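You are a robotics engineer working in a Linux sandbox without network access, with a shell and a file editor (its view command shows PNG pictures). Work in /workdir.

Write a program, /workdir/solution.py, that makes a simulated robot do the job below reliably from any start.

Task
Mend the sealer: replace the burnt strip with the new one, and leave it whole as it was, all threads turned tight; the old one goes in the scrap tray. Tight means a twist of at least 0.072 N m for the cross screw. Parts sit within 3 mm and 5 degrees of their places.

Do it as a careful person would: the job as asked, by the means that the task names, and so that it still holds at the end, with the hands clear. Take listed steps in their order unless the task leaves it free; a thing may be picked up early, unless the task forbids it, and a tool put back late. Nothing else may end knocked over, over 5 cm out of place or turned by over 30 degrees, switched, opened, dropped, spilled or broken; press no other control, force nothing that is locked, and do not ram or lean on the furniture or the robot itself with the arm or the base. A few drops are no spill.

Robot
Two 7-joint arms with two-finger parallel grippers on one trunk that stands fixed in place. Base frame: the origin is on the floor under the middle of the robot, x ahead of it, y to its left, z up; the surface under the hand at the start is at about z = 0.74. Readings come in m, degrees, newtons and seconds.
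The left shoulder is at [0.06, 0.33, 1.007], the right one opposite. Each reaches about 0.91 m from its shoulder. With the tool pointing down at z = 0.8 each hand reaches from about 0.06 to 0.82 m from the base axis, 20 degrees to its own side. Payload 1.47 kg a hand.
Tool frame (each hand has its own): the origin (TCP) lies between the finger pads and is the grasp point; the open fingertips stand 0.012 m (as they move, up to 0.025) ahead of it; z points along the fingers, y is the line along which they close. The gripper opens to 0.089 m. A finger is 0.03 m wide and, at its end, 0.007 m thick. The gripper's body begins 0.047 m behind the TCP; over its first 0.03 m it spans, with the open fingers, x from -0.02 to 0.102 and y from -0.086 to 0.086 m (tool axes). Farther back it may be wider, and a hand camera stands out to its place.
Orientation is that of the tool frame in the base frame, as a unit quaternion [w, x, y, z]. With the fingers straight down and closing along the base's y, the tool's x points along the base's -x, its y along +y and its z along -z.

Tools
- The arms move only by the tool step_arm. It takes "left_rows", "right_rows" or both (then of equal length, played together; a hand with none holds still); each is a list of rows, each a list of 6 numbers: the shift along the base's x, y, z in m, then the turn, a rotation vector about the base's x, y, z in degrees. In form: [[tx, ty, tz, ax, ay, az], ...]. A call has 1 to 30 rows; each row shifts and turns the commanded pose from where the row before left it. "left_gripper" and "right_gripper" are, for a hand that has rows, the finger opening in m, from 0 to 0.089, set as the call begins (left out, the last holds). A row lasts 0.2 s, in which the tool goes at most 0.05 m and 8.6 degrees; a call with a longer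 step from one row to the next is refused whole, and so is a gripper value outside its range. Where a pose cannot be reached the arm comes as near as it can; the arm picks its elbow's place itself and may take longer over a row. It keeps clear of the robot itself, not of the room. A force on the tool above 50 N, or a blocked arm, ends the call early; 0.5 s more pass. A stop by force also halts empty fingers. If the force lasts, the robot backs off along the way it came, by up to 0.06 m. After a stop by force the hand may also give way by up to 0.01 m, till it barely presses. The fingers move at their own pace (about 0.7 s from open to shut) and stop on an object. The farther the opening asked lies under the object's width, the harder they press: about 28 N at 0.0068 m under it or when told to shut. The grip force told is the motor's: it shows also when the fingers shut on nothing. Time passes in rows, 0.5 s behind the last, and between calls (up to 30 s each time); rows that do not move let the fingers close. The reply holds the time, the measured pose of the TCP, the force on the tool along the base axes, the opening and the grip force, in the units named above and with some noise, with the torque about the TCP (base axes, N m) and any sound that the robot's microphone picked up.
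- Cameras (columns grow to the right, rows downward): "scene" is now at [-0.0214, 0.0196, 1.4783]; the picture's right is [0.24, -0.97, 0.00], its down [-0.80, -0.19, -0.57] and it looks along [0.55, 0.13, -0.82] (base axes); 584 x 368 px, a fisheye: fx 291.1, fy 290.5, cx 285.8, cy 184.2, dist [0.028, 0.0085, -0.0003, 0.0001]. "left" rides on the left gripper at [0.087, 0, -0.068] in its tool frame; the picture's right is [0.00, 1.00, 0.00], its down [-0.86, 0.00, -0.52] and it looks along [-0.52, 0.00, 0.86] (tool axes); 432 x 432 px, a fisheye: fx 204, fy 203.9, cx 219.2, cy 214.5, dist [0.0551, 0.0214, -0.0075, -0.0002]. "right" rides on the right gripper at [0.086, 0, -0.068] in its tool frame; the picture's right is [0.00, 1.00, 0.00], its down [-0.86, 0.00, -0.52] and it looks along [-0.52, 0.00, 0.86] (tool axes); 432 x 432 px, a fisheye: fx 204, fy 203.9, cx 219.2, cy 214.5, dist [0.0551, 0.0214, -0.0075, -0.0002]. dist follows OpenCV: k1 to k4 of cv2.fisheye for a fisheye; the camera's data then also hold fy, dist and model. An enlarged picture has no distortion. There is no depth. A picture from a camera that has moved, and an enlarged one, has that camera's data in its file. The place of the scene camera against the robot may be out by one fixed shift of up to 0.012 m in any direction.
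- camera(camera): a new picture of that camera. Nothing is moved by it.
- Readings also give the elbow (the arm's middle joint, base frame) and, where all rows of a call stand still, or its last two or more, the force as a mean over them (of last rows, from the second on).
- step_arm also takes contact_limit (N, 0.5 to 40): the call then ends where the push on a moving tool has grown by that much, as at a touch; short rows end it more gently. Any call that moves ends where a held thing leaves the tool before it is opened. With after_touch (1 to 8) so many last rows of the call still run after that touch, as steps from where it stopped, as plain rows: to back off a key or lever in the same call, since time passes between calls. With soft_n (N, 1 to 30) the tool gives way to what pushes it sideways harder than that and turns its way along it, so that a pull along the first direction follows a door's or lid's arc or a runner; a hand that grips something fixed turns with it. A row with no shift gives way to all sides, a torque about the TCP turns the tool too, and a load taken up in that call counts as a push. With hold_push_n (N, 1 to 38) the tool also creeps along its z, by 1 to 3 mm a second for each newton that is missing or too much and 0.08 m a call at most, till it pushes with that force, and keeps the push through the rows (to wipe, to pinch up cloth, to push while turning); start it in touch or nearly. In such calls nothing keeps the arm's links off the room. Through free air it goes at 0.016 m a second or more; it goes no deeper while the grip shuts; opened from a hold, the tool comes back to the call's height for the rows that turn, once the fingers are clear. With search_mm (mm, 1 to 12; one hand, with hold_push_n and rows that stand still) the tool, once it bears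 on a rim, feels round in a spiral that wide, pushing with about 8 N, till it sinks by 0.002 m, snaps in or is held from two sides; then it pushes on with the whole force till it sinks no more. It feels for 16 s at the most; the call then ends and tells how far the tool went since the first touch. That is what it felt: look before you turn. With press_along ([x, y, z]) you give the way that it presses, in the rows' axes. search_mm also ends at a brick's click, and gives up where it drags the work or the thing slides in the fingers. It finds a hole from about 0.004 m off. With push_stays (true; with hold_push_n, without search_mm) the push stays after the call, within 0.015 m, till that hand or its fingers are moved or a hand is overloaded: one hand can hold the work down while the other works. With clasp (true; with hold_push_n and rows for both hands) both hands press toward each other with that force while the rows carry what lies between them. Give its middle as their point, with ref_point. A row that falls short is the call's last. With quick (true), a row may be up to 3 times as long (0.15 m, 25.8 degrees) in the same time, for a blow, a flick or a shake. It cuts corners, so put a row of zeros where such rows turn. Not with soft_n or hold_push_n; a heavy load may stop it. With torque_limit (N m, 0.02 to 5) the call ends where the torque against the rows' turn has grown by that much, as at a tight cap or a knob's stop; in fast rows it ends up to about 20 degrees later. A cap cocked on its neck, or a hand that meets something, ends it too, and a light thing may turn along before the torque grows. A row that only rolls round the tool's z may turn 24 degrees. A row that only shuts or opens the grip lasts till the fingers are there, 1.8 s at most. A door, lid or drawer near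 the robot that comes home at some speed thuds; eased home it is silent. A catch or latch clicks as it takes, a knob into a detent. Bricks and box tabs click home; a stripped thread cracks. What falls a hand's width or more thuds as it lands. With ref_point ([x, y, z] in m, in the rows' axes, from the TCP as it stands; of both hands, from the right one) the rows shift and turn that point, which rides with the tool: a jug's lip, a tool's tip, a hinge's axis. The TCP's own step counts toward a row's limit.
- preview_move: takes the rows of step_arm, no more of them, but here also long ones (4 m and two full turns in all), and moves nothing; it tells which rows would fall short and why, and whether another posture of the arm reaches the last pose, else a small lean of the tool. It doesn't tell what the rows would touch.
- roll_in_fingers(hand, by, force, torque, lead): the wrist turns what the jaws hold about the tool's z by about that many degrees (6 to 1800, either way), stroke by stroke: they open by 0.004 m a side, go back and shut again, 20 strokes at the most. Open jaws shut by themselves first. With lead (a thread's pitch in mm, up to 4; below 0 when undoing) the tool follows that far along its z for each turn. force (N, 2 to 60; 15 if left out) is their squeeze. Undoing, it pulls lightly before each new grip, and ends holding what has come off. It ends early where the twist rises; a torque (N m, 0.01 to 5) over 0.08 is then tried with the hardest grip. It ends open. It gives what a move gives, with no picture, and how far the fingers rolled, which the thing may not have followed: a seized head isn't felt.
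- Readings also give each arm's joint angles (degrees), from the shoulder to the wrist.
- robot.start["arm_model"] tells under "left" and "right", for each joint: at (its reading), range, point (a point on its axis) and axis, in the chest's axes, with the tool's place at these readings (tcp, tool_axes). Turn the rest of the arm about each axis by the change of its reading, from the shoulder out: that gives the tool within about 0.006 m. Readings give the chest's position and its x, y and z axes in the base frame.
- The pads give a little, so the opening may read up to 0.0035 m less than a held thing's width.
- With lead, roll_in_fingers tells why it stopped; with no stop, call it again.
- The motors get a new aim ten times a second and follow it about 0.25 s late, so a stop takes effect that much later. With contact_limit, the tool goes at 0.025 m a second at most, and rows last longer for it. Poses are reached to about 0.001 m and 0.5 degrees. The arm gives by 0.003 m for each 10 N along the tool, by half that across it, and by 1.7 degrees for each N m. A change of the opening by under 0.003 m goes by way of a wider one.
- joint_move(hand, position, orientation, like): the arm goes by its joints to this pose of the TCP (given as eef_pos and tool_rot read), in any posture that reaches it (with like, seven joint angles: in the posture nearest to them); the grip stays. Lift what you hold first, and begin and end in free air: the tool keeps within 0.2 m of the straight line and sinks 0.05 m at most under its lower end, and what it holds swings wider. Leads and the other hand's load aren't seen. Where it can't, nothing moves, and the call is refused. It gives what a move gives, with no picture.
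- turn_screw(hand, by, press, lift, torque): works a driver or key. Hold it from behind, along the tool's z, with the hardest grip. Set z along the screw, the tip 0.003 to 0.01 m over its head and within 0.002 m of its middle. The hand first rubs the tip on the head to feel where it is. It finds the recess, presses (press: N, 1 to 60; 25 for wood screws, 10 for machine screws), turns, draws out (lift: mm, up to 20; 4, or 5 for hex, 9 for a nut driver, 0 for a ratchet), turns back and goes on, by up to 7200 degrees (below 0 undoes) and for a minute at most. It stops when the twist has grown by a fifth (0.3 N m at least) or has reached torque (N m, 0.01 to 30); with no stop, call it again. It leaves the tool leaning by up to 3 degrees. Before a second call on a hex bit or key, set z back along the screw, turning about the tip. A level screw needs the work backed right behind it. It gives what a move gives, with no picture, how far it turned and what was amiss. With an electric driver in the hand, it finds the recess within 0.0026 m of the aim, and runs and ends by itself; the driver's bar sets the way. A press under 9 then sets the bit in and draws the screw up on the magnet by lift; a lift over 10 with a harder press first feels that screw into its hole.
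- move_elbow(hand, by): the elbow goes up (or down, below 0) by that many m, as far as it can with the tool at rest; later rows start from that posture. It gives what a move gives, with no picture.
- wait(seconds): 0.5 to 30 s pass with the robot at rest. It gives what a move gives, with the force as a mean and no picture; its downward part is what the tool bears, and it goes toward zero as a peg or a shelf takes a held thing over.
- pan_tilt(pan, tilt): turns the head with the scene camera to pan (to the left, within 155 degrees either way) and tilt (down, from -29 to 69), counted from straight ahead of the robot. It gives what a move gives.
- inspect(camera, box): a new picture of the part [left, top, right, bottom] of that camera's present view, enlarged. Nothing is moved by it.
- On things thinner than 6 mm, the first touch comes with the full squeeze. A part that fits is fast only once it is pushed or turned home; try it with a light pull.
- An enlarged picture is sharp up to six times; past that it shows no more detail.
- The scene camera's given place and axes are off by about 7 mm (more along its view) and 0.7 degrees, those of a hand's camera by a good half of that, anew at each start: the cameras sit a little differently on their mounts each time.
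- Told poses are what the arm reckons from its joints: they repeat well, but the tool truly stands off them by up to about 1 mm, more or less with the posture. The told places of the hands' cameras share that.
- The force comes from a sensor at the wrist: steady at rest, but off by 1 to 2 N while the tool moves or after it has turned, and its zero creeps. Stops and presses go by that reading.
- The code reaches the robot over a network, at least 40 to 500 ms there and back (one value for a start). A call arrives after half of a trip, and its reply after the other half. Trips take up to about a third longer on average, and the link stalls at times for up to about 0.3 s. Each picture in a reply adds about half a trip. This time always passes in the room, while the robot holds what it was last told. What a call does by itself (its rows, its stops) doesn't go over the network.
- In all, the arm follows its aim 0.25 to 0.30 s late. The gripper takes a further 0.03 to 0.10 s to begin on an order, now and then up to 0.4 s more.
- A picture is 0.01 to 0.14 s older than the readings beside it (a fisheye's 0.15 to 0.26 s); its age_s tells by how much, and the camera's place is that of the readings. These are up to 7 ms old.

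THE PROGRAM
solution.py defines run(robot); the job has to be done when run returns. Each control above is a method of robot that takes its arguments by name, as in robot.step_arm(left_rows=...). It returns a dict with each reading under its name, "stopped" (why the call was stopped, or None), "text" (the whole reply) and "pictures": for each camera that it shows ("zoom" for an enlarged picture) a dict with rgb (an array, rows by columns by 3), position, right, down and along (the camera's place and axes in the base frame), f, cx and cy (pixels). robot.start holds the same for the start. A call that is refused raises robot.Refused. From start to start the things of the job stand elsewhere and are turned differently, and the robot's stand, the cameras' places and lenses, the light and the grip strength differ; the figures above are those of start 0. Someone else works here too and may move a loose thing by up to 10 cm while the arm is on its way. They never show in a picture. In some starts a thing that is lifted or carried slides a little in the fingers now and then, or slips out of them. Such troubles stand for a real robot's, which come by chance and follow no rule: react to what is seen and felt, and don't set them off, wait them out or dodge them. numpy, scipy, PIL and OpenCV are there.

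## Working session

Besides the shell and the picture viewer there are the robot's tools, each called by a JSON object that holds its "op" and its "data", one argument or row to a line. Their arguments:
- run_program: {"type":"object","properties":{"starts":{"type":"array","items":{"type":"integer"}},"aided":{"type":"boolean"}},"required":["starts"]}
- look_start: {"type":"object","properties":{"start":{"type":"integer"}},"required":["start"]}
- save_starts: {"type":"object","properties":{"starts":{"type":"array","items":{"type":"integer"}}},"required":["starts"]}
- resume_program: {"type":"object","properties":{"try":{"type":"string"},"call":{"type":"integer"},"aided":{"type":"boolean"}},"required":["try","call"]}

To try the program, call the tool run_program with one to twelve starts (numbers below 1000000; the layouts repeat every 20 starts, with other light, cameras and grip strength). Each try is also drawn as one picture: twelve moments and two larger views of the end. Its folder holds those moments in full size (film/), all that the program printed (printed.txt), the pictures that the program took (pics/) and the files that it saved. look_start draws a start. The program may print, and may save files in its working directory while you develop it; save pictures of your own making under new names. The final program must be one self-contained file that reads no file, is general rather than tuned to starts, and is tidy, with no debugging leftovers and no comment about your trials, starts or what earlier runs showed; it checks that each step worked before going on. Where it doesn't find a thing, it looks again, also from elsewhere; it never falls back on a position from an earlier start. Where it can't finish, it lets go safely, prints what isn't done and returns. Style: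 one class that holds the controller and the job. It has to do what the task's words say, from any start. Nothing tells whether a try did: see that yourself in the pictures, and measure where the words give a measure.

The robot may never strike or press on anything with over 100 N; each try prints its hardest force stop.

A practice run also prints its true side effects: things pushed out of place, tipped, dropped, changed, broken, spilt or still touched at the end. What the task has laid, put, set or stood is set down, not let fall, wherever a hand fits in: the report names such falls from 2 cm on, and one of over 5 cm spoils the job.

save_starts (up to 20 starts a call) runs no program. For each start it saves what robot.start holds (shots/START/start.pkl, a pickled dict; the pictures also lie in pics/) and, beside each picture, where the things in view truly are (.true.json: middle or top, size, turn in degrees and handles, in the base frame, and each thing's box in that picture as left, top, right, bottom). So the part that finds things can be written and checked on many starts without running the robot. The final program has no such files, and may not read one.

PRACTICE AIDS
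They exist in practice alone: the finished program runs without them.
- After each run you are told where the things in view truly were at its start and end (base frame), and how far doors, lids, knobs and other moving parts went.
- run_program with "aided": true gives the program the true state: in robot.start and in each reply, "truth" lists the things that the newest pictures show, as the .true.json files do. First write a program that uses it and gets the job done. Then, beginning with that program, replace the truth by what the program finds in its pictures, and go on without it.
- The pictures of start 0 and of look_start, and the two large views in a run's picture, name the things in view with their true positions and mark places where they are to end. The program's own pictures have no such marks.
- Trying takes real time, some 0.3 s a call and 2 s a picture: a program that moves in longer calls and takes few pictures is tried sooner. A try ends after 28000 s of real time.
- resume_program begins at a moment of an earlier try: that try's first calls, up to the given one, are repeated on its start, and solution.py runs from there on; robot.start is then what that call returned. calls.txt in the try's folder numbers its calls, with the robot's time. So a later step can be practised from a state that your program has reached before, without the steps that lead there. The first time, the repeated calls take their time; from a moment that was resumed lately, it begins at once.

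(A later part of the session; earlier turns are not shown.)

```bash
cd /workdir && cat job.py
```

```text
# ---------------------------------------------------------------- the job

BOARD_TOP = 0.752
SIDE = {"left": 1, "right": -1}
OTHER = {"left": "right", "right": "left"}
DOWN = turn(y=180)
POSTURE = [62, -60, -28, 120, -30, 110, -58]
TWIST = 0.12
TRIES = 5

# How far a thing may lie from where it is believed to be: mm and degrees, in its own axes.
AT_REST = np.array([4, 4, 0.7, 0, 0, 3])
ROUGH = np.array([10, 10, 10, 0.7, 0.7, 3])
STEADY = np.array([0.7, 0.7, 0.4, 0, 0, 0.1])
IN_FINGERS = np.array([3, 0.3, 2, 0.4, 2, 0.4])

# The driver: where the hands meet over the sealer, and the left hand's grip on it from behind.
MEETING = shift(0, -0.02, 1.04) @ turn(z=180) @ turn(x=-45)
FROM_BEHIND = shift(y=-24 * MM) @ turn(x=-90)
BIT = shift(y=152.5 * MM)


class Job:
    """Holds the controller and does the job. A step that goes wrong raises RuntimeError and is tried anew."""

    def __init__(self, robot):
        self.robot = robot
        self.things = {name: SimpleNamespace(name=name, kind=model, pose=None, hand=None, grip=None, last=None)
                       for name, model in KINDS.items()}
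        self.reading, self.tool = {}, {}
        self.note(robot.start)
        self.aim = dict(self.tool)
        self.cameras = {name: make_view(picture) for name, picture in robot.start["pictures"].items()}
        self.mount = {hand: inv(self.tool[hand]) @ self.cameras[hand]["told"] for hand in SIDE}
        self.shoulder = {hand: np.add(robot.start["chest position"], robot.start["arm_model"][hand]["point"][0])
                         for hand in SIDE}
        self.correction = {}
        self.driver_home = None

    def steps(self):
        return [("find the sealer and the tools", self.survey),
                ("pull the hinge pin", lambda: self.take_off("left", "pin", (-20, 275, -90))),
                ("lift off the arm", lambda: self.take_off("left", "arm", (-105, 0, 0))),
                ("lay the new strip ready", self.lay_ready),
                ("undo the right screw", lambda: self.undo("right screw")),
                ("undo the left screw", lambda: self.undo("left screw")),
                ("stand the right screw in its holder", lambda: self.stow("right screw", "right holder")),
                ("stand the left screw in its holder", lambda: self.stow("left screw", "left holder")),
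                ("lift off the cover", lambda: self.take_off("right", "cover", (92, 0, 0))),
                ("lay the burnt strip in the scrap tray", self.scrap),
                ("set the new strip on its pegs", lambda: self.install("right", "new strip")),
                ("set the cover on", lambda: self.install("right", "cover")),
                ("set the left screw in", lambda: self.install("right", "left screw")),
                ("set the right screw in", lambda: self.install("right", "right screw")),
                ("tighten the left screw", lambda: self.tighten("left screw")),
                ("tighten the right screw", lambda: self.tighten("right screw")),
                ("put the driver back", self.put_driver_back),
                ("set the arm in its fork", lambda: self.install("left", "arm")),
                ("push the hinge pin in", lambda: self.install("left", "pin")),
                ("clear the hands", self.clear_hands)]

    def run(self):
        steps = self.steps()
        for number, (title, step) in enumerate(steps):
            trouble = self.attempt(title, step)
            if trouble:
                self.let_go()
                print(f"Gave up: {trouble}. Not done: {'; '.join(title for title, _ in steps[number:])}.")
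                return
        print("The sealer is mended.")

    def attempt(self, title, step):
        """Tries a step a few times; gives the last trouble, or None once it has worked."""
        trouble = None
        for _ in range(TRIES):
            try:
                if trouble:
                    self.recover()
                step()
                return None
            except RuntimeError as error:
                trouble = str(error)
                print(f"Trying to {title}: {trouble}.")
        return trouble

    # ------------------------------------------------------------ the controller

    def call(self, control, **arguments):
        try:
            reply = getattr(self.robot, control)(**arguments)
        except self.robot.Refused as refusal:
            raise RuntimeError(f"{control} was refused ({refusal})") from refusal
        self.note(reply)
        return reply

    def note(self, reply):
        """Takes in the readings, and notices a thing that has left the fingers."""
        self.reading.update({key: value for key, value in reply.items() if key != "pictures"})
        for hand in SIDE:
            if hand + "_eef_pos" in reply:
                pose = shift(*reply[hand + "_eef_pos"])
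                pose[:3, :3] = Rotation.from_quat(np.roll(reply[hand + "_tool_rot"], -1)).as_matrix()
                self.set_tool(hand, pose)
                thing = self.held(hand)
                if thing and self.opening(hand) < 0.45 * thing.kind.grip[0]:
                    self.lose(thing)

    def set_tool(self, hand, pose):
        self.tool[hand] = pose
        thing = self.held(hand)
        if thing:
            thing.pose = pose @ inv(thing.grip)

    def held(self, hand):
        return next((thing for thing in self.things.values() if thing.hand == hand), None)

    def lose(self, thing):
        thing.last, thing.pose, thing.hand = thing.pose, None, None

    def opening(self, hand):
        return self.reading[hand + "_opening"] / MM

    def act(self, side, control, **arguments):
        """A call that moves one hand; it must not cost the hand what it holds."""
        thing = self.held(side)
        reply = self.call(control, **arguments)
        if reply["stopped"] or control != "step_arm":
            self.aim[side] = self.tool[side]
        if thing and thing.hand != side:
            raise RuntimeError(f"the {thing.name} slipped out of the fingers")
        return reply

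    def set_fingers(self, hand, opening):
        self.act(hand, "step_arm", **{hand + "_rows": [[0.0] * 6], hand + "_gripper": min(opening, 89) * MM})

    def wrist_angle(self, hand, goal, spin):
        """About where the wrist's last joint ends up if the tool gets to the goal by that turn."""
        now, then = (np.degrees(np.arctan2(*(pose[:3, 3] - self.shoulder[hand])[1::-1])) for pose in (self.aim[hand], goal))
        return self.reading[hand + "_joint angles"][6] + SIDE[hand] * (spin[2] - (then - now))

    def spin(self, hand, goal):
        """The turn to the goal: the long way round where the wrist cannot go the short one."""
        short = rotvec(goal @ inv(self.aim[hand]))
        long = short - 360 * unit(short)
        ends = [abs(self.wrist_angle(hand, goal, way)) for way in (short, long)]
        return long if ends[0] > max(170, ends[1]) and abs(short[2]) > 0.9 * np.linalg.norm(short) > 20 else short

    def glide(self, hand, goal, pace=0.03, touch=None):
        """A straight move by rows of 'pace' m. With 'touch' (N) it tells whether a touch has ended it.

        Rows count from the commanded pose, which the tool follows in small jumps; so that pose is tracked.
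        """
        way, spin = goal[:3, 3] - self.aim[hand][:3, 3], self.spin(hand, goal)
        count = int(max(np.linalg.norm(way) / pace, np.linalg.norm(spin) / min(400 * pace, 7))) + 1
        row = [float(value) for value in np.r_[way, spin] / count]
        options = {"contact_limit": touch} if touch else {}
        for done in range(0, count, 30):
            stop = self.act(hand, "step_arm", **{hand + "_rows": [row] * min(30, count - done)}, **options)["stopped"]
            if stop and touch and "force" in stop:
                return True
            if stop:
                raise RuntimeError(f"the {hand} arm stopped ({stop})")
        miss = apart(goal, self.tool[hand])
        if np.linalg.norm(miss[:3]) > 6 or np.linalg.norm(miss[3:]) > 4:
            self.aim[hand] = self.tool[hand]
            raise RuntimeError(f"the {hand} arm fell short of its aim")
        self.aim[hand] = nudge(goal, 0.25 * miss)
        return False

    def rise(self, hand, by):
        if self.glide(hand, raised(self.aim[hand], by), 0.004, touch=10):
            raise RuntimeError(f"the {hand} hand is held down")

    def bumps(self, points, margin, but=()):
        return any(touches(apply(inv(thing.pose), points), thing.kind.form, margin) for thing in self.things.values()
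                   if thing.pose is not None and thing.name not in but)

    def travel(self, hand, goal):
        """Goes to the goal: up, across at the least height that clears everything, and down."""
        start, thing = self.aim[hand], self.held(hand)
        points = filling(gripper(self.opening(hand), camera=True))
        if thing:
            points = np.vstack([points, apply(inv(thing.grip), filling(thing.kind.form))])
        way, spin = goal[:3, 3] - start[:3, 3], self.spin(hand, goal)
        if np.linalg.norm(way[:2]) > 0.004 or np.linalg.norm(spin) > 3:
            height = max(start[2, 3], goal[2, 3])
            for share in np.linspace(0, 1, 3 + int(np.linalg.norm(way) / 0.02 + np.linalg.norm(spin) / 8)):
                pose = turn(*spin * share) @ start
                pose[:3, 3] = *(start[:2, 3] + way[:2] * share), height
                while height < 1.15 and self.bumps(apply(pose, points), 0.012, [thing.name] if thing else []):
                    pose[2, 3] = height = height + 0.01
            if height > start[2, 3] + 0.002:
                self.glide(hand, raised(start, height - start[2, 3]))
            self.glide(hand, raised(goal, height - goal[2, 3]))
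        if np.abs(apart(self.aim[hand], goal)).max() > 0.7:
            self.glide(hand, goal, 0.02)

    def relax(self, hand, goal):
        """Travels to a goal in free air, and there brings the elbow back out if it has wandered."""
        self.travel(hand, goal)
        if not 20 < self.reading[hand + "_joint angles"][0] < 100:
            like = list(POSTURE)
            like[6] += float((SIDE[hand] * heading(goal) + 90) % 360 - 180)
            quaternion = np.roll(Rotation.from_matrix(goal[:3, :3]).as_quat(), 1).tolist()
            self.act(hand, "joint_move", hand=hand, position=goal[:3, 3].tolist(), orientation=quaternion, like=like)

    def stand_by(self, hand):
        """Takes a hand out of the way; the driver stays over the board."""
        if self.held(hand):
            self.travel(hand, self.on_board(-60, 350 * SIDE[hand], 90 * SIDE[hand], 240) @ DOWN)
        else:
            self.relax(hand, shift(0.33, 0.5 * SIDE[hand], 1.05) @ turn(z=90 * SIDE[hand]) @ DOWN)

    def reaches(self, hand, pose):
        span = apply(pose, (0, 0, -0.27)) - self.shoulder[hand]
        return np.hypot(*span[:2]) > 0.195 and np.hypot(np.hypot(*span[:2]), max(span[2], 0.2)) < 0.72

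    def on_board(self, x, y, angle=0.0, z=0.0):
        """A pose on the board, from mm and degrees in the sealer's axes."""
        return self.things["body"].pose @ shift(x * MM, y * MM, (z - 62) * MM) @ turn(z=angle)

    # ------------------------------------------------------------ seeing

    def camera_pose(self, camera):
        told = self.tool[camera] @ self.mount[camera] if camera in SIDE else self.cameras[camera]["told"]
        return nudge(told, self.correction.get(camera, np.zeros(6)))

    def snap(self, camera, point=None, size=None):
        """A picture: the whole view, or an enlarged one of 'size' m round a point (None if out of view)."""
        if point is None:
            view = self.cameras[camera] = make_view(self.call("camera", camera=camera)["pictures"][camera])
        else:
            whole, near = self.cameras[camera], apply(inv(self.camera_pose(camera)), point)
            middle, (rows, columns) = project(whole, near), whole["image"].shape[:2]
            if near[2] < 0.02 or not inside(whole, middle, 8):
                return None
            half = np.clip(whole["lens"]["f"] * size / 2 / np.linalg.norm(near), 30, 0.33 * rows)
            middle = np.clip(middle, half, (columns - half, rows - half))
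            box = [int(value) for value in np.r_[middle - half, middle + half]]
            view = make_view(self.call("inspect", camera=camera, box=box)["pictures"]["zoom"])
        if camera in SIDE:
            self.set_tool(camera, view["told"] @ inv(self.mount[camera]))
        view["pose"] = self.camera_pose(camera)
        view["hands"] = [(gripper(self.opening(hand), hand != camera), self.tool[hand]) for hand in SIDE]
        return view

    def covers(self, view, but, margin=0.0):
        """What may hide a thing in a view: the hands and the other things."""
        others = [(thing.kind.form, thing.pose, margin - 0.3 * MM) for thing in self.things.values()
                  if thing.pose is not None and thing is not but]
        hands = [(form, pose, margin + 0.3 * MM) for form, pose in view["hands"]]
        return [(form, inv(view["pose"]) @ pose, grown) for form, pose, grown in hands + others]

    def look(self, camera, *things):
        """Enlarged pictures of the things' telling spots, and the whole view if a thing is long."""
        views = [self.snap(camera)] if any(len(thing.kind.spots) > 1 for thing in things) else []
        palm = inv(self.tool[camera]) if camera in SIDE else None
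        for thing in things:
            for *spot, size in thing.kind.spots:
                point = apply(thing.pose, np.multiply(spot, MM))
                if palm is None or not hidden(apply(palm, [point]), self.mount[camera][:3, 3], gripper(89)["solids"][:1], 0)[0]:
                    views.append(self.snap(camera, point, size * MM))
        return [view for view in views if view]

    def match(self, thing, views, doubt, span=None):
        """The pose near the believed one in which a thing best matches the views, and its mark."""
        terms = [(view, thing.kind.form, inv(view["pose"]) @ thing.pose, self.covers(view, thing)) for view in views]
        by, mark = best_nudge(terms, doubt, span)
        return thing.pose @ by, mark

    def measure(self, thing, views, doubt=AT_REST, span=(15, 15, 0, 0, 0, 6)):
        """Brings a thing's pose up to date; tells whether it was seen."""
        pose, mark = self.match(thing, views, doubt, span)
        if mark >= PASSABLE:
            thing.pose = pose
            if thing.hand:
                thing.grip = inv(pose) @ self.tool[thing.hand]
        return mark >= PASSABLE

    def measure_held(self, thing, views):
        axes = np.round(np.abs(thing.grip[:3, :3]))
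        doubt, span = ((np.reshape(sizes, (2, 3)) @ axes.T).ravel() for sizes in (IN_FINGERS, (12, 0, 9, 2, 10, 0)))
        if not self.measure(thing, views, doubt, span):
            raise RuntimeError(f"the {thing.name} cannot be made out in the fingers")

    def spot(self, thing, camera, views):
        """Looks for a thing all over some views, then closely at the likeliest places."""
< truncated lines 290-432 >
... turn(z=-90 * side) @ DOWN
                 for offset in offsets]
        grips = [grip for grip in grips if self.reaches(hand, thing.pose @ grip)]
        points = filling(gripper(width + 11, camera=True))
        roomy = (grip for grip in grips if not self.bumps(apply(thing.pose @ grip, points), 0, [thing.name]))
        return next(roomy, grips[0] if grips else None)

    def pick(self, hand, thing):
        """Ends with the thing in the hand's fingers, not yet lifted."""
        for _ in range(6):
            if thing.hand == hand:
                return
            if thing.pose is None:
                self.search(thing)
            if self.held(hand):
                self.put_driver_back()
            self.prepare(hand)
            grip = self.choose_grip(hand, thing)
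            if grip is None:
                self.relay(OTHER[hand], thing)
            else:
                self.reach_for(hand, thing, grip)
        if thing.hand != hand:
            raise RuntimeError(f"the {thing.name} could not be gripped")

    def reach_for(self, hand, thing, grip):
        """One go at gripping a thing. It is looked at on the way down, since it may have been moved."""
        width = thing.kind.grip[0]
        top = max(span[2, 1] for span, _ in thing.kind.form["solids"][:2]) - thing.kind.grip[2] * MM
        self.travel(hand, raised(thing.pose @ grip, top + 0.05))
        self.set_fingers(hand, width + (11 if width < 10 else 16))
        for height, play in ((top + 0.05, 15), (top + 0.004, 5), (0, 4)):
            goal = raised(thing.pose @ grip, height)
            if height < top:
                self.glide(hand, raised(goal, top + 0.004), 0.004)
            touched = height < top + 0.05 and self.glide(hand, goal, 0.004 if height else 0.0015, touch=3.5)
            blocked = touched and self.tool[hand][2, 3] > goal[2, 3] + 0.002
            if touched:
                self.rise(hand, 0.001)
            seen = self.measure(thing, self.look(hand, thing))
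            if blocked or not seen or np.abs(apart(goal, raised(thing.pose @ grip, height))).max() > play:
                self.glide(hand, raised(self.aim[hand], top + 0.05 - height), 0.01)
                if not seen and not self.spot(thing, hand, [self.snap(hand)]):
                    thing.last = goal
                return
        goal = thing.pose @ grip
        self.glide(hand, raised(goal, self.aim[hand][2, 3] - goal[2, 3]), 0.004)
        self.set_fingers(hand, 0)
        if abs(self.opening(hand) - width) > (1.5 if width < 10 else 3.5):
            self.set_fingers(hand, width + 11)
            self.rise(hand, top + 0.02)
            return
        self.take_hold(hand, thing)

    def take_hold(self, hand, thing):
        """The shut fingers have drawn the thing to their middle."""
        held = inv(self.tool[hand]) @ thing.pose
        held[1, 3] = 0
        thing.hand, thing.grip = hand, inv(held)

    def in_place(self, thing, within):
        place = self.things["body"].pose @ PLACES[thing.name]
        if thing.pose is None:
            return False
        off = apart(place, thing.pose)
        if thing.kind.grip[3] == 0 and abs(heading(inv(place) @ thing.pose)) > 90:
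            off = apart(place, thing.pose @ turn(z=180))
        return np.linalg.norm(off[:3]) < within and np.linalg.norm(off[3:]) < 3 + within

    def lift(self, hand, thing):
        """Picks a thing up and draws it clear of where it was."""
        self.pick(hand, thing)
        if thing.name == "pin" and thing.pose[2, 3] > self.things["body"].pose[2, 3] and self.in_place(thing, 45):
            out = self.things["body"].pose @ PLACES["pin"] @ shift(y=-0.05)
            if self.glide(hand, shift(*(out - thing.pose)[:3, 3]) @ self.aim[hand], 0.003, touch=20):
                raise RuntimeError("the pin is stuck")
        else:
            self.rise(hand, 0.03 if thing.name == "arm" else 0.018)

    def place(self, hand, thing, base, offset, way, exact):
        """Brings the held thing to base.pose @ offset, the last stretch from 'way' (mm, in its axes), and lets go."""
        def aim(share):
            return base.pose @ offset @ shift(*np.multiply(way, share * MM)) @ thing.grip

        def sight():
            views = self.look(hand, thing, *([base] if exact else []))
            self.measure_held(thing, views)
            if exact and not (self.measure_body(views) if base.name == "body" else self.measure(base, views)):
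                raise RuntimeError(f"the {base.name} is not to be seen from the {hand} hand")

        self.travel(hand, raised(aim(1), 0.035))
        sight()
        self.glide(hand, raised(aim(1), 0.035), 0.01)
        length = np.linalg.norm(way)
        if self.glide(hand, aim(1), 0.004, touch=4):
            raise RuntimeError(f"something is in the way of the {thing.name}")
        for _ in range(3 if exact else 1):
            sight()
            step = apart(self.aim[hand], aim(1))
            self.glide(hand, aim(1), 0.004)
            if np.abs(step).max() < 1:
                break
        self.glide(hand, aim(-(1 if exact else 4) / length), 0.0012, touch=10 if thing.name == "pin" else 4)
        short = apart(base.pose @ offset, thing.pose)[:3] @ way / length
        if short > (1.3 if exact else 4):
            self.glide(hand, aim(1), 0.003)
            raise RuntimeError(f"the {thing.name} stopped {short:.1f} mm short of its place")
        self.release(hand, thing)

    def release(self, hand, thing):
        width = thing.kind.grip[0]
        thing.hand = None
        self.set_fingers(hand, width + 4)
        self.set_fingers(hand, width + 10)
        self.rise(hand, 0.03)
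        self.glide(hand, raised(self.aim[hand], 0.025))
        if not self.measure(thing, self.look(hand, thing)):
            self.lose(thing)
            raise RuntimeError(f"the {thing.name} is not where it was let go")

    def set_down(self, hand, thing, wish, hands):
        """Lays the held thing on the board: on the free spot nearest to the wish that those hands reach."""
        own = np.vstack([filling(thing.kind.form), apply(thing.grip, filling(gripper(thing.kind.grip[0] + 16, True)))])
        body = self.things["body"]
        ticks = np.arange(-0.2, 0.21, 0.01)
        for x, y in sorted(((x, y) for x in ticks for y in ticks), key=lambda step: np.hypot(*step)):
            goal = shift(x, y) @ wish
            corners = apply(inv(body.pose) @ goal, filling(thing.kind.form))[:, :2] / MM
            on_board = (corners > np.array(BOARD)[:, 0] + 12).all() and (corners < np.array(BOARD)[:, 1] - 12).all()
            if on_board and all(self.reaches(one, goal @ thing.grip) for one in hands) \
                    and not self.bumps(apply(goal, own), 0.006, [thing.name]):
                return self.place(hand, thing, body, inv(body.pose) @ goal, (0, 0, 10), False)
        raise RuntimeError(f"there is no room for the {thing.name}")

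    def relay(self, hand, thing):
        """One hand lays a thing where both can reach it."""
        if thing.hand != hand and self.choose_grip(hand, thing) is None:
            raise RuntimeError(f"the {thing.name} lies out of reach")
        self.lift(hand, thing)
        self.set_down(hand, thing, self.on_board(-155, 0, -90 * (thing.name == "pin")) @ thing.kind.lies[0], SIDE)

    # ------------------------------------------------------------ the steps

    def take_off(self, hand, name, wish):
        thing = self.things[name]
        if thing.pose is None:
            self.search(thing)
        if thing.hand or thing.pose[2, 3] > (self.on_board(0, 0) @ thing.kind.lies[0])[2, 3] + 0.02:
            self.lift(hand, thing)
            self.set_down(hand, thing, self.on_board(*wish) @ thing.kind.lies[0], [hand])

    def lay_ready(self):
        """The right hand will fit the new strip while the left one keeps the driver."""
        thing = self.things["new strip"]
        if thing.pose is None:
            self.search(thing)
        if thing.hand or apart(self.things["body"].pose, thing.pose)[1] > 120:
            self.relay("left", thing)

    def stow(self, name, holder):
        screw, holder = self.things[name], self.things[holder]
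        self.lift("right", screw)
        holder.pose = shift(*(holder.pose - self.things["body"].pose)[:3, 3]) @ self.things["body"].pose
        self.place("right", screw, holder, np.eye(4), (0, 0, 16), True)

    def scrap(self):
        thing, tray = self.things["burnt strip"], self.things["tray"]
        self.lift("right", thing)
        self.travel("right", raised(tray.pose, 0.05) @ thing.grip)
        if not self.measure(tray, [self.snap("right")]):
            self.search(tray)
        if abs(heading(tray.pose)) > 90:
            tray.pose = tray.pose @ turn(z=180)
        self.place("right", thing, tray, shift(z=-16 * MM), (0, 0, 10), False)

    def install(self, hand, name):
        thing = self.things[name]
        loose = shift(z=THREAD) if "screw" in name else np.eye(4)
        way = {"pin": (0, -48, 0), "arm": (0, 0, 28), "cover": (0, 0, 13)}.get(name, (0, 0, 10))
        self.lift(hand, thing)
        self.place(hand, thing, self.things["body"], PLACES[name] @ loose, way, True)
        if not self.in_place(thing, 6.5 if "screw" in name else 1.8):
            raise RuntimeError(f"the {name} does not sit right")

    def hand_over(self, giver):
        """Passes the driver to the other hand: the left one holds it from behind, the right one by its neck."""
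        driver, taker = self.things["driver"], OTHER[giver]
        meeting = shift(self.things["body"].pose[0, 3]) @ MEETING
        aside = shift(meeting[0, 3] - 0.03, -0.26, 1.02) @ turn(z=90) @ DOWN
        self.travel("right", aside)
        if giver == "left":
            self.sight_driver()
            grip = shift(0, max(0.028, driver.grip[1, 3] + 0.044), 0.016) @ turn(z=-90) @ DOWN
        else:
            self.measure_held(driver, self.look("right", driver))
            grip = FROM_BEHIND
        self.travel(giver, meeting @ driver.grip)
        self.set_fingers(taker, 58)
        self.travel(taker, driver.pose @ grip @ shift(z=-0.09))
        if self.glide(taker, driver.pose @ grip, 0.004, touch=5):
            raise RuntimeError("the hands met wrongly")
        self.set_fingers(taker, 0)
        if driver.hand != giver or not 22 < self.opening(taker) < 35:
            self.set_fingers(taker, 58)
            raise RuntimeError(f"the {taker} hand missed the driver")
        self.take_hold(taker, driver)
        self.set_fingers(giver, 58)
        self.glide(giver, self.aim[giver] @ shift(z=-0.1), 0.015)
        self.travel("right", aside)

    def fetch_driver(self):
        driver = self.things["driver"]
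        if driver.hand != "left":
            self.pick("right", driver)
            if self.driver_home is None:
                self.driver_home = driver.pose
            self.rise("right", 0.02)
            self.hand_over("right")
        self.prepare("left")

    def put_driver_back(self):
        driver = self.things["driver"]
        if driver.hand == "left":
            self.hand_over("left")
        self.lift("right", driver)
        self.stand_by("left")
        self.set_down("right", driver, self.driver_home, ["right"])

    def sight_driver(self):
        """Measures the driver in the left hand against the bare board; gives its lean in the fingers (degrees)."""
        driver = self.things["driver"]
        self.relax("left", self.on_board(-75, 250, 90, 340) @ DOWN)
        self.measure_held(driver, self.look("left", driver))
        return np.degrees(np.arccos(min(driver.grip[1, 2], 1)))

    def sight_screw(self, screw):
        """Holds the driver over a screw and measures that; gives how high it stands (m)."""
        body, seat = self.things["body"], PLACES[screw.name]
        if self.sight_driver() > 4:
            self.hand_over("left")
            self.fetch_driver()
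            self.sight_driver()
        self.travel("left", self.over_screw(screw, 0.03))
        views = self.look("left", screw, body)
        self.measure_body(views)
        screw.pose = body.pose @ seat @ shift(z=apart(body.pose @ seat, screw.pose)[2] * MM)
        if not self.measure(screw, views, np.array([0.3, 0.3, 3, 0, 0, 0]), (0, 0, 5, 0, 0, 0)):
            raise RuntimeError(f"the {screw.name} is not to be seen in its hole")
        return apart(body.pose @ seat, screw.pose)[2] * MM

    def over_screw(self, screw, gap):
        """The left tool's pose, upright, that has the driver's tip that far over the screw's head."""
        upright = turn(z=heading(self.things["body"].pose) + 90) @ DOWN
        tip = (upright @ inv(self.things["driver"].grip) @ BIT)[:3, 3]
        return shift(*apply(screw.pose, (0, 0, 0.004 + gap)) - tip) @ upright

    def drive(self, screw, **options):
        """One spell of turning a screw; gives why it ended, and how high the screw then stands."""
        goal = self.over_screw(screw, 0.0055)
        self.glide("left", raised(goal, 0.0145), 0.004)
        if self.glide("left", goal, 0.002, touch=4):
            self.rise("left", 0.005)
        reply = self.act("left", "turn_screw", hand="left", press=10, lift=4, **options)
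        self.rise("left", 0.03)
        return reply["stopped"] or "", self.sight_screw(screw)

    def undo(self, name):
        screw = self.things[name]
        self.fetch_driver()
        self.sight_screw(screw)
        for _ in range(15):
            why, height = self.drive(screw, by=-7200)
            if "no further" in why and height > 0.6 * THREAD:
                return
        raise RuntimeError(f"the {name} does not come loose")

    def tighten(self, name):
        screw = self.things[name]
        self.fetch_driver()
        self.sight_screw(screw)
        for _ in range(15):
            why, height = self.drive(screw, by=7200, torque=TWIST)
            if ("twist" in why or "torque" in why) and height < 0.3 * THREAD:
                return
        raise RuntimeError(f"the {name} does not get tight")

    def clear_hands(self):
        for hand in SIDE:
            self.stand_by(hand)

    def recover(self):
        """After a trouble: an empty hand opens and backs away."""
        for hand in SIDE:
            if not self.held(hand) and self.tool[hand][2, 2] > -0.9:
                self.glide(hand, self.aim[hand] @ shift(z=-0.08), 0.015)

    def let_go(self):
        """Sets down whatever is still held, and takes the hands away."""
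        for hand in SIDE:
            thing = self.held(hand)
            if thing and thing.name == "driver":
                self.attempt("put the driver back", self.put_driver_back)
            elif thing:
                self.attempt(f"set down the {thing.name}",
                             lambda: self.set_down(hand, thing, self.on_board(-100, 0) @ thing.kind.lies[0], [hand]))
        self.attempt("clear the hands", self.clear_hands)


def run(robot):
    Job(robot).run()
```

```bash
cd /workdir && sed -n 286,436p job.py
```

```text
            raise RuntimeError(f"the {thing.name} cannot be made out in the fingers")

    def spot(self, thing, camera, views):
        """Looks for a thing all over some views, then closely at the likeliest places."""
        model, known = thing.kind, self.things["body"].pose is not None
        board, area = (self.on_board(0, 0), BOARD) if known else (shift(z=BOARD_TOP), ((200, 850), (-500, 500)))
        level = raised(board, model.top * MM)
        cell = np.clip(min(half for _, half, _, _ in model.paint) / 6, 1.5, 4)
        size = 2.5 * max(max(-low, high) for _, _, low, high in model.paint) + 50
        found = sorted((one for view in views if view for one in
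                        sightings(view, model.paint, level, area, cell, self.covers(view, thing, 0.005))), reverse=True)
        best = None, PASSABLE
        for score, x, y, angle in found[:6]:
            if score < max(0.5, 0.6 * found[0][0]):
                break
            close = self.snap(camera, apply(level, (x, y, 0)), size * MM)
            for lie in model.lies if close else ():
                thing.pose = board @ shift(x, y) @ turn(z=angle) @ lie
                result = self.match(thing, [close], AT_REST if camera in self.correction else ROUGH,
                                    (10 * cell, 6 * cell, 0, 0, 0, 5))
                best = max(best, result, key=lambda pair: pair[1])
            if best[1] > SURE:
                break
        thing.pose = best[0]
        return thing.pose is not None

    def viewpoints(self, thing):
        """Goes from one place to look from to the next; yields the camera and its views."""
        for hand in SIDE:
            self.stand_by(hand)
        near = [] if thing.last is None else [thing.last[:3, 3]]
        for point in near:
            yield "scene", [self.snap("scene", point, 0.4)]
        yield "scene", [self.snap("scene", (0.45, y, BOARD_TOP), 0.62) for y in (0.02, -0.23, 0.27)]
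        for x, y, *_ in near + [(0.36, 0.3), (0.36, -0.25), (0.4, 0.03), (0.55, -0.2)]:
            for hand in sorted(SIDE, key=lambda side: -SIDE[side] * y):
                goal = shift(x, y, BOARD_TOP + 0.24) @ turn(z=90 * SIDE[hand]) @ DOWN
                if self.reaches(hand, goal) and not self.held(hand):
                    self.travel(hand, goal)
                    yield hand, [self.snap(hand)]
                    self.stand_by(hand)

    def search(self, thing):
        if thing.pose is not None:
            self.lose(thing)
        if not any(self.spot(thing, camera, views) for camera, views in self.viewpoints(thing)):
            raise RuntimeError(f"the {thing.name} is nowhere to be seen")

    def survey(self):
        sealer, body = self.things["sealer"], self.things["body"]
        for thing in self.things.values():
            thing.pose = None
        self.call("pan_tilt", pan=0, tilt=56)
        self.snap("scene")
        self.search(sealer)
        body.pose = shift(*sealer.pose[:2, 3], BOARD_TOP) @ turn(z=heading(sealer.pose)) @ body.kind.lies[0]
        for name in set(PLACES) - {"new strip"}:
            self.things[name].pose = body.pose @ PLACES[name]
        self.move_body(body.pose)
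        sealer.pose = None
        self.prepare("left")
        self.stand_by("left")
        self.calibrate_head()
        for name in ("tray", "driver", "new strip", "left holder", "right holder"):
            self.search(self.things[name])

    def move_body(self, pose):
        """Corrects the sealer's pose; what is on it or fixed beside it follows."""
        body = self.things["body"]
        for name, place in PLACES.items():
            thing = self.things[name]
            if thing.pose is not None and not thing.hand and np.abs(apart(body.pose @ place, thing.pose)).max() < 7:
                thing.pose = pose @ inv(body.pose) @ thing.pose
        body.pose = self.things["rests"].pose = pose
        self.things["leaflet"].pose = self.on_board(136, 170) @ turn(y=25)

    def measure_body(self, views):
        pose, mark = self.match(self.things["body"], views, STEADY)
        if mark >= PASSABLE:
            self.move_body(pose)
        return mark >= PASSABLE

    def calibrate_head(self):
        sealer, true = self.things["sealer"], self.things["body"].pose
        sealer.pose = true
        views = self.look("scene", sealer)
        terms = [(view, sealer.kind.form, inv(view["pose"]) @ true, []) for view in views]
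        by, mark = best_nudge(terms, ROUGH, (25, 25, 15, 0, 0, 0))
        sealer.pose = None
        if mark >= PASSABLE:
            self.correction["scene"] = apart(self.cameras["scene"]["told"], true @ inv(true @ by) @ self.camera_pose("scene"))

    def calibrate(self, hand):
        """Finds how a hand's camera truly sits, from its fingers and from the sealer seen from three sides."""
        body, side, mount = self.things["body"], SIDE[hand], self.mount[hand]
        self.travel(hand, self.on_board(-90, 200 * side, 90 * side, 190) @ DOWN)
        fingers, stations = [], []
        for opening in (89, 50):
            self.set_fingers(hand, opening)
            view = self.snap(hand, apply(self.tool[hand], (0, 0, 0.01)), (opening + 50) * MM)
            fingers += 2 * [(view, finger_edges(self.opening(hand)))]
        by, _ = best_nudge([(view, form, inv(mount), []) for view, form in fingers], (4, 4, 4, 0, 0, 0), (9, 9, 7, 0, 0, 0))
        self.correction[hand] = apart(mount, inv(by) @ mount)
        for x, y, angle in ((0, -60, 90), (0, 200, 90), (0, 140, 0), (-20, 140, 180)):
            self.travel(hand, self.on_board(x, y * side, angle * side, 190) @ DOWN)
            stations.append(self.look(hand, body))
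            if len(stations) == 1:
                self.move_body(self.match(body, stations[0], (8, 8, 2, 0, 0, 2), (25, 25, 0, 0, 0, 0))[0])
            camera, sealer = self.correction[hand], body.pose

            def seen(numbers, view, k):
                """The numbers: the camera's error, the sealer's, and the arm's at each station."""
                arm = shift(*numbers[12 + 3 * k:15 + 3 * k] * MM)
                return inv(nudge(view["told"], camera + numbers[:6])) @ arm @ nudge(sealer, numbers[6:12])

            terms = [(view, body.kind.form, partial(seen, view=view, k=k), self.covers(view, body))
                     for k, views in enumerate(stations) for view in views]
            terms += [(view, form, lambda numbers: inv(nudge(mount, camera + numbers[:6])), []) for view, form in fingers]
            doubt = [2, 2, 2, 0.5, 0.5, 0.5, 2, 2, 2, 0, 0, 0.5] + [0.6] * 3 * len(stations)
            numbers, mark = adjust(terms, doubt, (4, 3, 2, 1.5, 1, 0.6, 0.4))
            self.correction[hand] = camera + numbers[:6]
            self.move_body(nudge(sealer, numbers[6:12]))
            self.calnote(mark)
        if mark < PASSABLE:
            raise RuntimeError(f"the {hand} camera's views of the sealer disagree")

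    def prepare(self, hand):
        """Makes a hand ready to work: the other one out of its way, its camera calibrated."""
        self.stand_by(OTHER[hand])
        if hand not in self.correction:
            try:
                self.calibrate(hand)
            except RuntimeError:
                self.correction.pop(hand, None)
                raise

    # ------------------------------------------------------------ picking and placing

    def choose_grip(self, hand, thing):
        """The tool's pose in the thing's axes for a grip from above, or None if the hand cannot get there."""
        width, along, tips, side = thing.kind.grip
        if side == 0:
            side = -SIDE[hand]
            if abs(heading(thing.pose)) > 90:
                thing.pose = thing.pose @ turn(z=180)
        offsets = (0, 15, -15, 30, -30, 50, -50) if thing.name in ("arm", "cover", "new strip", "burnt strip") else (0,)
        grips = [shift(0, (along * side + offset) * MM, (tips + fingertips(width)) * MM) @ turn(z=-90 * side) @ DOWN
                 for offset in offsets]
        grips = [grip for grip in grips if self.reaches(hand, thing.pose @ grip)]
        points = filling(gripper(width + 11, camera=True))
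        roomy = (grip for grip in grips if not self.bumps(apply(thing.pose @ grip, points), 0, [thing.name]))
```

```bash
cd /workdir && cat parts.py devjob.py
```

```text
# ---------------------------------------------------------------- the things (sizes in mm)
# A thing's y axis runs along it and its z axis points up. The sealer's own axes lie in the middle of
# its deck, y toward the hinge; the arm, the cover and the strips share them when they are in place.

COLOURS = {"blue": (-0.33, -0.27, -0.15), "black": (0.0, 0.0, -0.3), "red": (0.58, 0.0, -0.2),
           "orange": (0.19, 0.22, -0.09), "brown": (0.08, 0.05, -0.19), "wood": (0.12, 0.2, -0.13)}
BOTH = (-1, 1)
SCREW_HOLES = (-118, 118)
BOARD = ((-200, 330), (-470, 410))


def kind(pieces, lies=(), spots=(), paint=(), top=0, grip=None):
    """One kind of thing.

    lies: its poses on a level surface, the usual one first; spots: (x, y, z, size) of what is worth a close
    look; paint: (colour, half width, from y, to y) as it looks from above, at the height 'top';
    grip: (width, how far the fingers stand toward the camera, z of their tips, the camera's side
    along y, or 0 where both ends are alike).
    """
    return SimpleNamespace(form=shape(*pieces), lies=lies, spots=spots, paint=paint, top=top, grip=grip)


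def either_way(pose):
    return [pose, turn(z=180) @ pose]


def strip(colour):
    return kind([block((-8, 8), (-100, 100), (0, 8), 0.3), *(hole((0, 92 * s, 8), 2, 2.7, 1) for s in BOTH),
                 block((-1.5, 1.5), (-86.3, 86.3), (7, 8), 0, "z- x+y+ x+y- x-y+ x-y-")],
                [np.eye(4), shift(z=8 * MM)], [(0, 88 * s, 8, 60) for s in BOTH],
                [(colour, 8, -100, 100), ("line", 1.5, -86, 86)], 8, (16, 0, 1.5, 0))


def screw(outward):
    """The fingers grip a screw off their middle, to keep clear of the cover's shoulder."""
    profile = [(-12, 2), (-11.5, 2.5), (0, 2.5), (0, 4.5), (2.9, 4.5), (4, 3.6)]
    return kind([lathe(2, (0, 0, 0), profile, [1, 3, 4, 5], [1, 3])], [np.eye(4)], [(0, 0, -2, 38)],
                [("line", 4.5, 0, 4), ("line", 2.5, -12, 0)], 4, (9, outward, 0.8, 1))


HOLDER = kind([lathe(2, (0, 0, 0), [(-16, 10), (0, 10)], [0, 1]), hole((0, 0, -1), 2, 2.7, 1)],
              [shift(z=16 * MM)], [(0, 0, 0, 45)], [("wood", 9.5, -9.5, 9.5)], 11)
BODY = [roughly(0.3, block((-42, 42), (-170, 170), (-59, -14), 5)), block((-34, 34), (-166, 166), (-14, 0), 0, "z-"),
        *(block((14 * s, 19 * s)[::s], (139, 165), (0, 44), 0.5, "x+y+ x-y+") for s in BOTH),
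        block((-19, 19), (163.4, 169), (0, 36.5), 0.5, "z- x+y- x-y-"),
        block((-14, 14), (141.2, 163.4), (0, 20), 0.5, "x- x+ y+"),
        *(hole((19 * s, 152, 32), 0, 3.6, s) for s in BOTH), *(hole((0, y, 0), 2, 2.6, 1) for y in SCREW_HOLES),
        *(lathe(2, (0, 92 * s, 0), [(0, 1.9), (5, 1.9), (7.1, 1)], [2], [0]) for s in BOTH),
        lathe(2, (0, -150, 0), [(0, 7), (20, 7)], [1])]
ARM = [block((-12.9, 12.9), (141, 163), (20.5, 43), 0.4), roughly(0.2, block((-12.9, 12.9), (-169.4, 141), (19.5, 44), 2.6)),
       roughly(0.35, block((-17, 17), (-166.5, -77.7), (44, 58.5), 5.5)),
       *(hole((12.9 * s, 152, 32), 0, 3.3, s) for s in BOTH)]
KINDS = {
    "sealer": kind([*BODY, *ARM, bulk((-14, 14), (-129, 129), (0, 12)), bulk((-38, -20), (143, 161), (23, 41))],
                   either_way(shift(z=62 * MM)), [(0, 135, 20, 130), (0, -120, 20, 150)], [("blue", 50, -170, 170)], 50),
    "body": kind(BODY, [shift(z=62 * MM)], [(0, 140, 20, 100), (0, -135, 0, 110)]),
    "arm": kind(ARM, [shift(z=-16 * MM)], [(0, 145, 43, 70), (0, -90, 52, 70), (0, -160, 52, 70)],
                [("blue", 15, -78, 163), ("black", 17, -168, -78)], 28, (25.8, 20, 24, -1)),
    "pin": kind(
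        [lathe(1, (0, 0, 0), [(-17.3, 6.9), (-15.3, 9), (0, 9), (0, 3), (42.5, 3), (45, 1.2)], [0, 2], [1, 3, 4])],
        [shift(z=9 * MM)], [(0, 12, 0, 75)], [("red", 9, -17, 0), ("line", 3, 0, 44)], 11, (18, 17.5, -6.5, -1)),
    "cover": kind(
        [block((-14, 14), (-104, 104), (0, 11.8), 0, "z- y+ y-"),
         *(block((-14, 14), (104 * s, 107.2 * s)[::s], (0, 12), 0, "z-") for s in BOTH),
         *(block((-14, 14), (107.2 * s, 128.8 * s)[::s], (0, 3), 0, "z-") for s in BOTH),
         *(hole((0, y, 3), 2, 3.3, 1) for y in SCREW_HOLES)],
        [np.eye(4)], [(0, 112 * s, 5, 65) for s in BOTH], [("orange", 14, -104, 104)], 12, (28, 12, 2.5, 0)),
    "burnt strip": strip("brown"),
    "new strip": strip("white"),
    "right screw": screw(-5.5),
    "left screw": screw(5.5),
    "driver": kind(
        [roughly(0.45, lathe(1, (0, 0, 0), [(-53, 8), (-46, 15), (-36.4, 16.1), (-5, 16.1), (10, 15.3), (24.9, 12.3),
                                            (31, 12.3), (42, 12.9), (47, 12), (50.5, 7)], [2, 5], [2, 3, 4, 6, 7])),
         roughly(0.22, lathe(1, (0, 0, 0), [(50.5, 3), (136.7, 3), (149.4, 2.9), (153, 0.4)], [1]))],
        [shift(z=15.2 * MM) @ turn(x=-3.8)], [(0, 15, 0, 110), (0, 135, 0, 55)],
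        [("black", 16, -36, 25), ("orange", 12, 25, 50), ("orange", 15, -52, -36), ("line", 3, 50, 150)], 17,
        (30.5, 28, -10, 1)),
    "right holder": HOLDER,
    "left holder": HOLDER,
    "tray": kind(
        [*(roughly(0.6, line((42.5 * s, -112, 0), (42.5 * s, 112, 0))) for s in BOTH),
         *(roughly(0.6, line((-30, 125 * s, 0), (30, 125 * s, 0))) for s in BOTH), bulk((-42, 42), (-124, 124), (-20, -16)),
         *(bulk((39 * s, 42 * s)[::s], (-124, 124), (-20, 0)) for s in BOTH),
         *(bulk((-42, 42), (121 * s, 124 * s)[::s], (-20, 0)) for s in BOTH)],
        [shift(z=20 * MM)], [(0, 0, 0, 290)], [("red", 42, -125, 125)], 15),
    "leaflet": kind([bulk((0, 60), (-210, 210), (0, 295))]),
    "rests": kind([bulk((-150, -110), (y - 5, y + 5), (-62, -54)) for y in (210, 330)]),
}

# Where the parts belong, in the sealer's axes.
PLACES = {"arm": np.eye(4), "cover": np.eye(4), "burnt strip": np.eye(4), "new strip": np.eye(4),
          "pin": shift(-20.5 * MM, 152 * MM, 32 * MM) @ turn(z=-90),
          "right screw": shift(0, SCREW_HOLES[0] * MM, 3 * MM), "left screw": shift(0, SCREW_HOLES[1] * MM, 3 * MM)}
THREAD = 5 * MM


def fingertips(opening):
    """How far (mm) the fingertips stand ahead of the TCP; the fingers swing on links."""
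    return np.sqrt(55 ** 2 - (opening / 2 - 9) ** 2) - 29.9


def gripper(opening, camera=False):
    half, tip = opening / 2, fingertips(opening)
    pieces = [bulk((-27, 27), (-50, 50), (-170, -47))]
    for s in BOTH:
        for x, inner, outer, z in ((14.6, 0, 7, (-45, 0)), (12, 3, 12, (-45, -14)), (16, 3, 25, (-70, -42))):
            pieces.append(bulk((-x, x), ((half + inner) * s, (half + outer) * s)[::s], np.add(z, tip)))
        pieces.append(bulk((-16, 16), ((half / 2 + 8) * s, (half + 42) * s)[::s], (-75, tip - 58)))
    if camera:
        pieces += [bulk((27, 104), (-25, 25), (-110, -50)), bulk((-45, 45), (-45, 45), (-260, -100))]
    return shape(*pieces)


def finger_edges(opening):
    """The outline of the fingers' ends, as their own camera sees it."""
    half, tip = opening / 2, fingertips(opening)
    return shape(*(piece for s in BOTH for piece in (
        line((-9, (half - 0.1) * s, tip - 2.8), (9, (half - 0.1) * s, tip - 2.8), (0, -s, 0)),
        line((-13.4, (half - 0.1) * s, tip - 30), (-13.4, (half - 0.1) * s, tip - 8), (0, -s, 0)),
        line((15, (half + 6.85) * s, tip - 13), (15, (half + 6.85) * s, tip - 5), (1, 0, 0)),
        line((13.9, (half + 2.8) * s, tip - 1), (13.9, (half + 6.6) * s, tip - 1), (1, 0, 0)))))


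# ================================================================ DEV HOOKS
import pickle, time, os, traceback
np.set_printoptions(precision=2, suppress=True, linewidth=200)
def overlay(view, form, seen, covers):
    im = np.ascontiguousarray(view['image'][:, :, ::-1]).astype(np.uint8)
    pts, px, n, sc, sl = expected_edges(view, form, seen, covers)
    if len(pts):
        off, cl = find_edges(view, px, n, np.maximum(np.maximum(0.4, 3 * sl) * sc, 1.9))
        for u, o, c, s in zip(px, off, cl, sc * sl):
            cv2.circle(im, tuple(int(round(v * 4)) for v in u), 4, (0, 255, 0) if c > .3 and abs(o) < 2 * np.hypot(.4, s) else (255, 0, 255), -1, cv2.LINE_AA, 2)
    return cv2.resize(im, (400, 400)), len(pts)
class DevJob(Job):
    def __init__(s, robot):
        s.f = open('log.txt', 'w', buffering=1); s.n = 0; s.t0 = time.time(); s.first = 0; s.nfit = 0
        os.makedirs('fits', exist_ok=True)
        if RESUME:
            s.robot = robot; d = pickle.load(open(RESUME, 'rb')); s.__dict__.update(d)
            for t in s.things.values(): t.kind = KINDS[t.name]
            for name, model in KINDS.items(): s.things.setdefault(name, SimpleNamespace(name=name, kind=model, pose=None, hand=None, grip=None, last=None))
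            s.note(robot.start)
            if 'aim' not in d: s.aim = dict(s.tool)
        else: super().__init__(robot)
    def log(s, *a): print(f"{s.n:4d} {s.reading.get('time_s', 0):6.0f}", *a, file=s.f)
    def call(s, control, **k):
        s.n += 1
        r = super().call(control, **k)
        if control not in ('camera', 'inspect'):
            h = k.get('hand') or ('left' if 'left_rows' in k else 'right'); T = s.tool[h]
            extra = ' | '.join(l for l in r['text'].split('\n') if l and not l.startswith(('time_s', 'left_', 'right_', 'left joints', 'right joints', 'chest', 'head pan')))
            extra = extra.replace("the commanded pose now lies on the row's line, as far along as the tool got", '').replace('the force on the tool changed by as much as was asked', 'TOUCH')
            s.log('  ', control[:5], h[0], len(k.get(h + '_rows', ())), np.round(T[:3, 3] * 1000, 1), np.round(rotvec(T @ DOWN), 1), 'F', r[h + '_ft_force'], 'w', round(s.opening(h), 1), [round(q) for q in r[h + '_joint angles']] if control != 'step_arm' or len(k[h + '_rows']) > 9 else '', extra[:400])
            if control == 'turn_screw': s.log('  turn', {a: b for a, b in r.items() if not a.startswith(('left', 'right', 'chest', 'head', 'text', 'pictures', 'truth'))})
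        return r
    def match(s, thing, views, doubt, span=None):
        pose, mark = super().match(thing, views, doubt, span); s.nfit += 1
        b = s.things['body'].pose
        s.log(f'fit{s.nfit}', thing.name, 'H' if thing.hand else '', f'{mark:.2f}', 'moved', apart(thing.pose, pose), 'at', apart(b, pose) if b is not None and thing.name != 'body' else apart(np.eye(4), pose))
        if (mark < SAVE_BELOW) and views:
            ims = [overlay(v, thing.kind.form, inv(v['pose']) @ pose, s.covers(v, thing)) for v in views]
            ims = [i for i, n in ims if n > 2][-5:] or [ims[0][0]]
            cv2.imwrite(f'fits/{s.nfit}.jpg', np.hstack(ims))
        pickle.dump(dict(name=thing.name, pose=thing.pose, result=pose, mark=mark, doubt=doubt, span=span, hand=thing.hand, tool=dict(s.tool), views=[{k: x for k, x in v.items() if k != 'image'} for v in views], things={n: t.pose for n, t in s.things.items() if t.pose is not None and t is not thing}), open(f'fits/{s.nfit}.pkl', 'wb'))
        return pose, mark
    def calibrate(s, hand):
        super().calibrate(hand); s.log('CAL', hand, s.correction[hand], apart(np.eye(4), s.things['body'].pose))
    def calnote(s, mark): s.log('cal', f'{mark:.2f}', list(s.correction.values())[-1], apart(np.eye(4), s.things['body'].pose))
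    def calibrate_head(s):
        super().calibrate_head(); s.log('CAL scene', s.correction.get('scene'))
    def caldump(s, hand, views, fingers):
        h=lambda v: {**v, 'image': v['image'].astype(np.float16)}
        if CALDUMP: pickle.dump(dict(views=[h(v) for v in views], covers=[s.covers(v, s.things['body']) for v in views], fingers=[(h(v), f) for v, f in fingers[::4]], mount=s.mount[hand], corr=s.correction[hand], body=s.things['body'].pose), open(f'cal_{hand}.pkl', 'wb'))
    def steps(s):
        L = super().steps(); s.titles = [t for t, _ in L]
        return L[s.first:LAST]
    def attempt(s, title, step):
        if title in getattr(s, 'titles', ()):
            k = s.titles.index(title); s.log('STEP', k, title, f'real {time.time() - s.t0:.0f}')
            d = {a: b for a, b in s.__dict__.items() if a not in ('robot', 'f', 't0')}; d['first'] = k
            d['things'] = {n: SimpleNamespace(**{**t.__dict__, 'kind': None}) for n, t in s.things.items()}
            if not os.path.exists(f'state{k}.pkl'): pickle.dump(d, open(f'state{k}.pkl', 'wb'))
        def logged():
            try: step()
            except RuntimeError as e: s.log('TROUBLE', e); raise
        return super().attempt(title, logged)
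    def let_go(s):
        if LETGO: super().let_go()
def run(robot):
    j = DevJob(robot)
    try: j.run()
    except Exception: j.log(traceback.format_exc()); raise
    if LAST and LAST < len(j.titles): j.attempt(j.titles[LAST], lambda: None)
    j.log('END', f'real {time.time() - j.t0:.0f}')
```

{"op": "resume_program", "data": {
  "try": "027_start0",
  "call": 384,
  "aided": true
}}

```text
start 0: the program ran to its end; ended at 793 s after 4 calls; force stops 0; side effects: sealer driver is still touched; picture: runs/028_start0/film.png
truly, at the start (base frame, m): new strip middle [0.272, 0.3, 0.764], turned -90.0 degrees; strip cover middle [0.402, 0.03, 0.82], turned -90.0 degrees; sealer arm middle [0.402, 0.027, 0.851], turned -90.0 degrees; hinge pin middle [0.395, 0.182, 0.846], turned -90.0 degrees; sealer scrap top [0.48, -0.305, 0.756], turned -90.0 degrees; sealer body middle [0.4, 0.03, 0.805], turned -90.0 degrees; scrap tray middle [0.48, -0.305, 0.762], turned -90.0 degrees; sealer board middle [0.467, 0.0, 0.754], turned -90.0 degrees; cross screwdriver middle [0.262, -0.27, 0.767], turned 90.0 degrees; leaflet middle [0.635, 0.2, 0.885], turned -90.0 degrees
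truly, at the end (base frame, m): new strip middle [0.246, 0.03, 0.756], turned -90.0 degrees; strip cover middle [0.402, 0.03, 0.82], turned -90.0 degrees; sealer arm middle [0.296, 0.029, 0.773], turned -90.0 degrees; hinge pin middle [0.396, 0.303, 0.761], turned -90.0 degrees; sealer scrap top [0.48, -0.305, 0.756], turned -90.0 degrees; cross screwdriver middle [0.331, 0.281, 1.035], turned 21.0 degrees; scrap tray middle [0.48, -0.305, 0.762], turned -90.0 degrees; sealer body middle [0.401, 0.03, 0.805], turned -90.0 degrees; leaflet middle [0.635, 0.2, 0.885], turned -90.0 degrees
Trying to undo the left screw: the left arm fell short of its aim.
Trying to undo the left screw: joint_move was refused (it found no way there; nothing moved).
Gave up: joint_move was refused (it found no way there; nothing moved). Not done: undo the left screw; stand the right screw in its holder; stand the left screw in its holder; lift off the cover; lay the burnt strip in the scrap tray; set the new strip on its pegs; set the cover on; set the left screw in; set the right screw in; tighten the left screw; tighten the right screw; put the driver back; set the arm in its fork; push the hinge pin in; clear the hands.
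```

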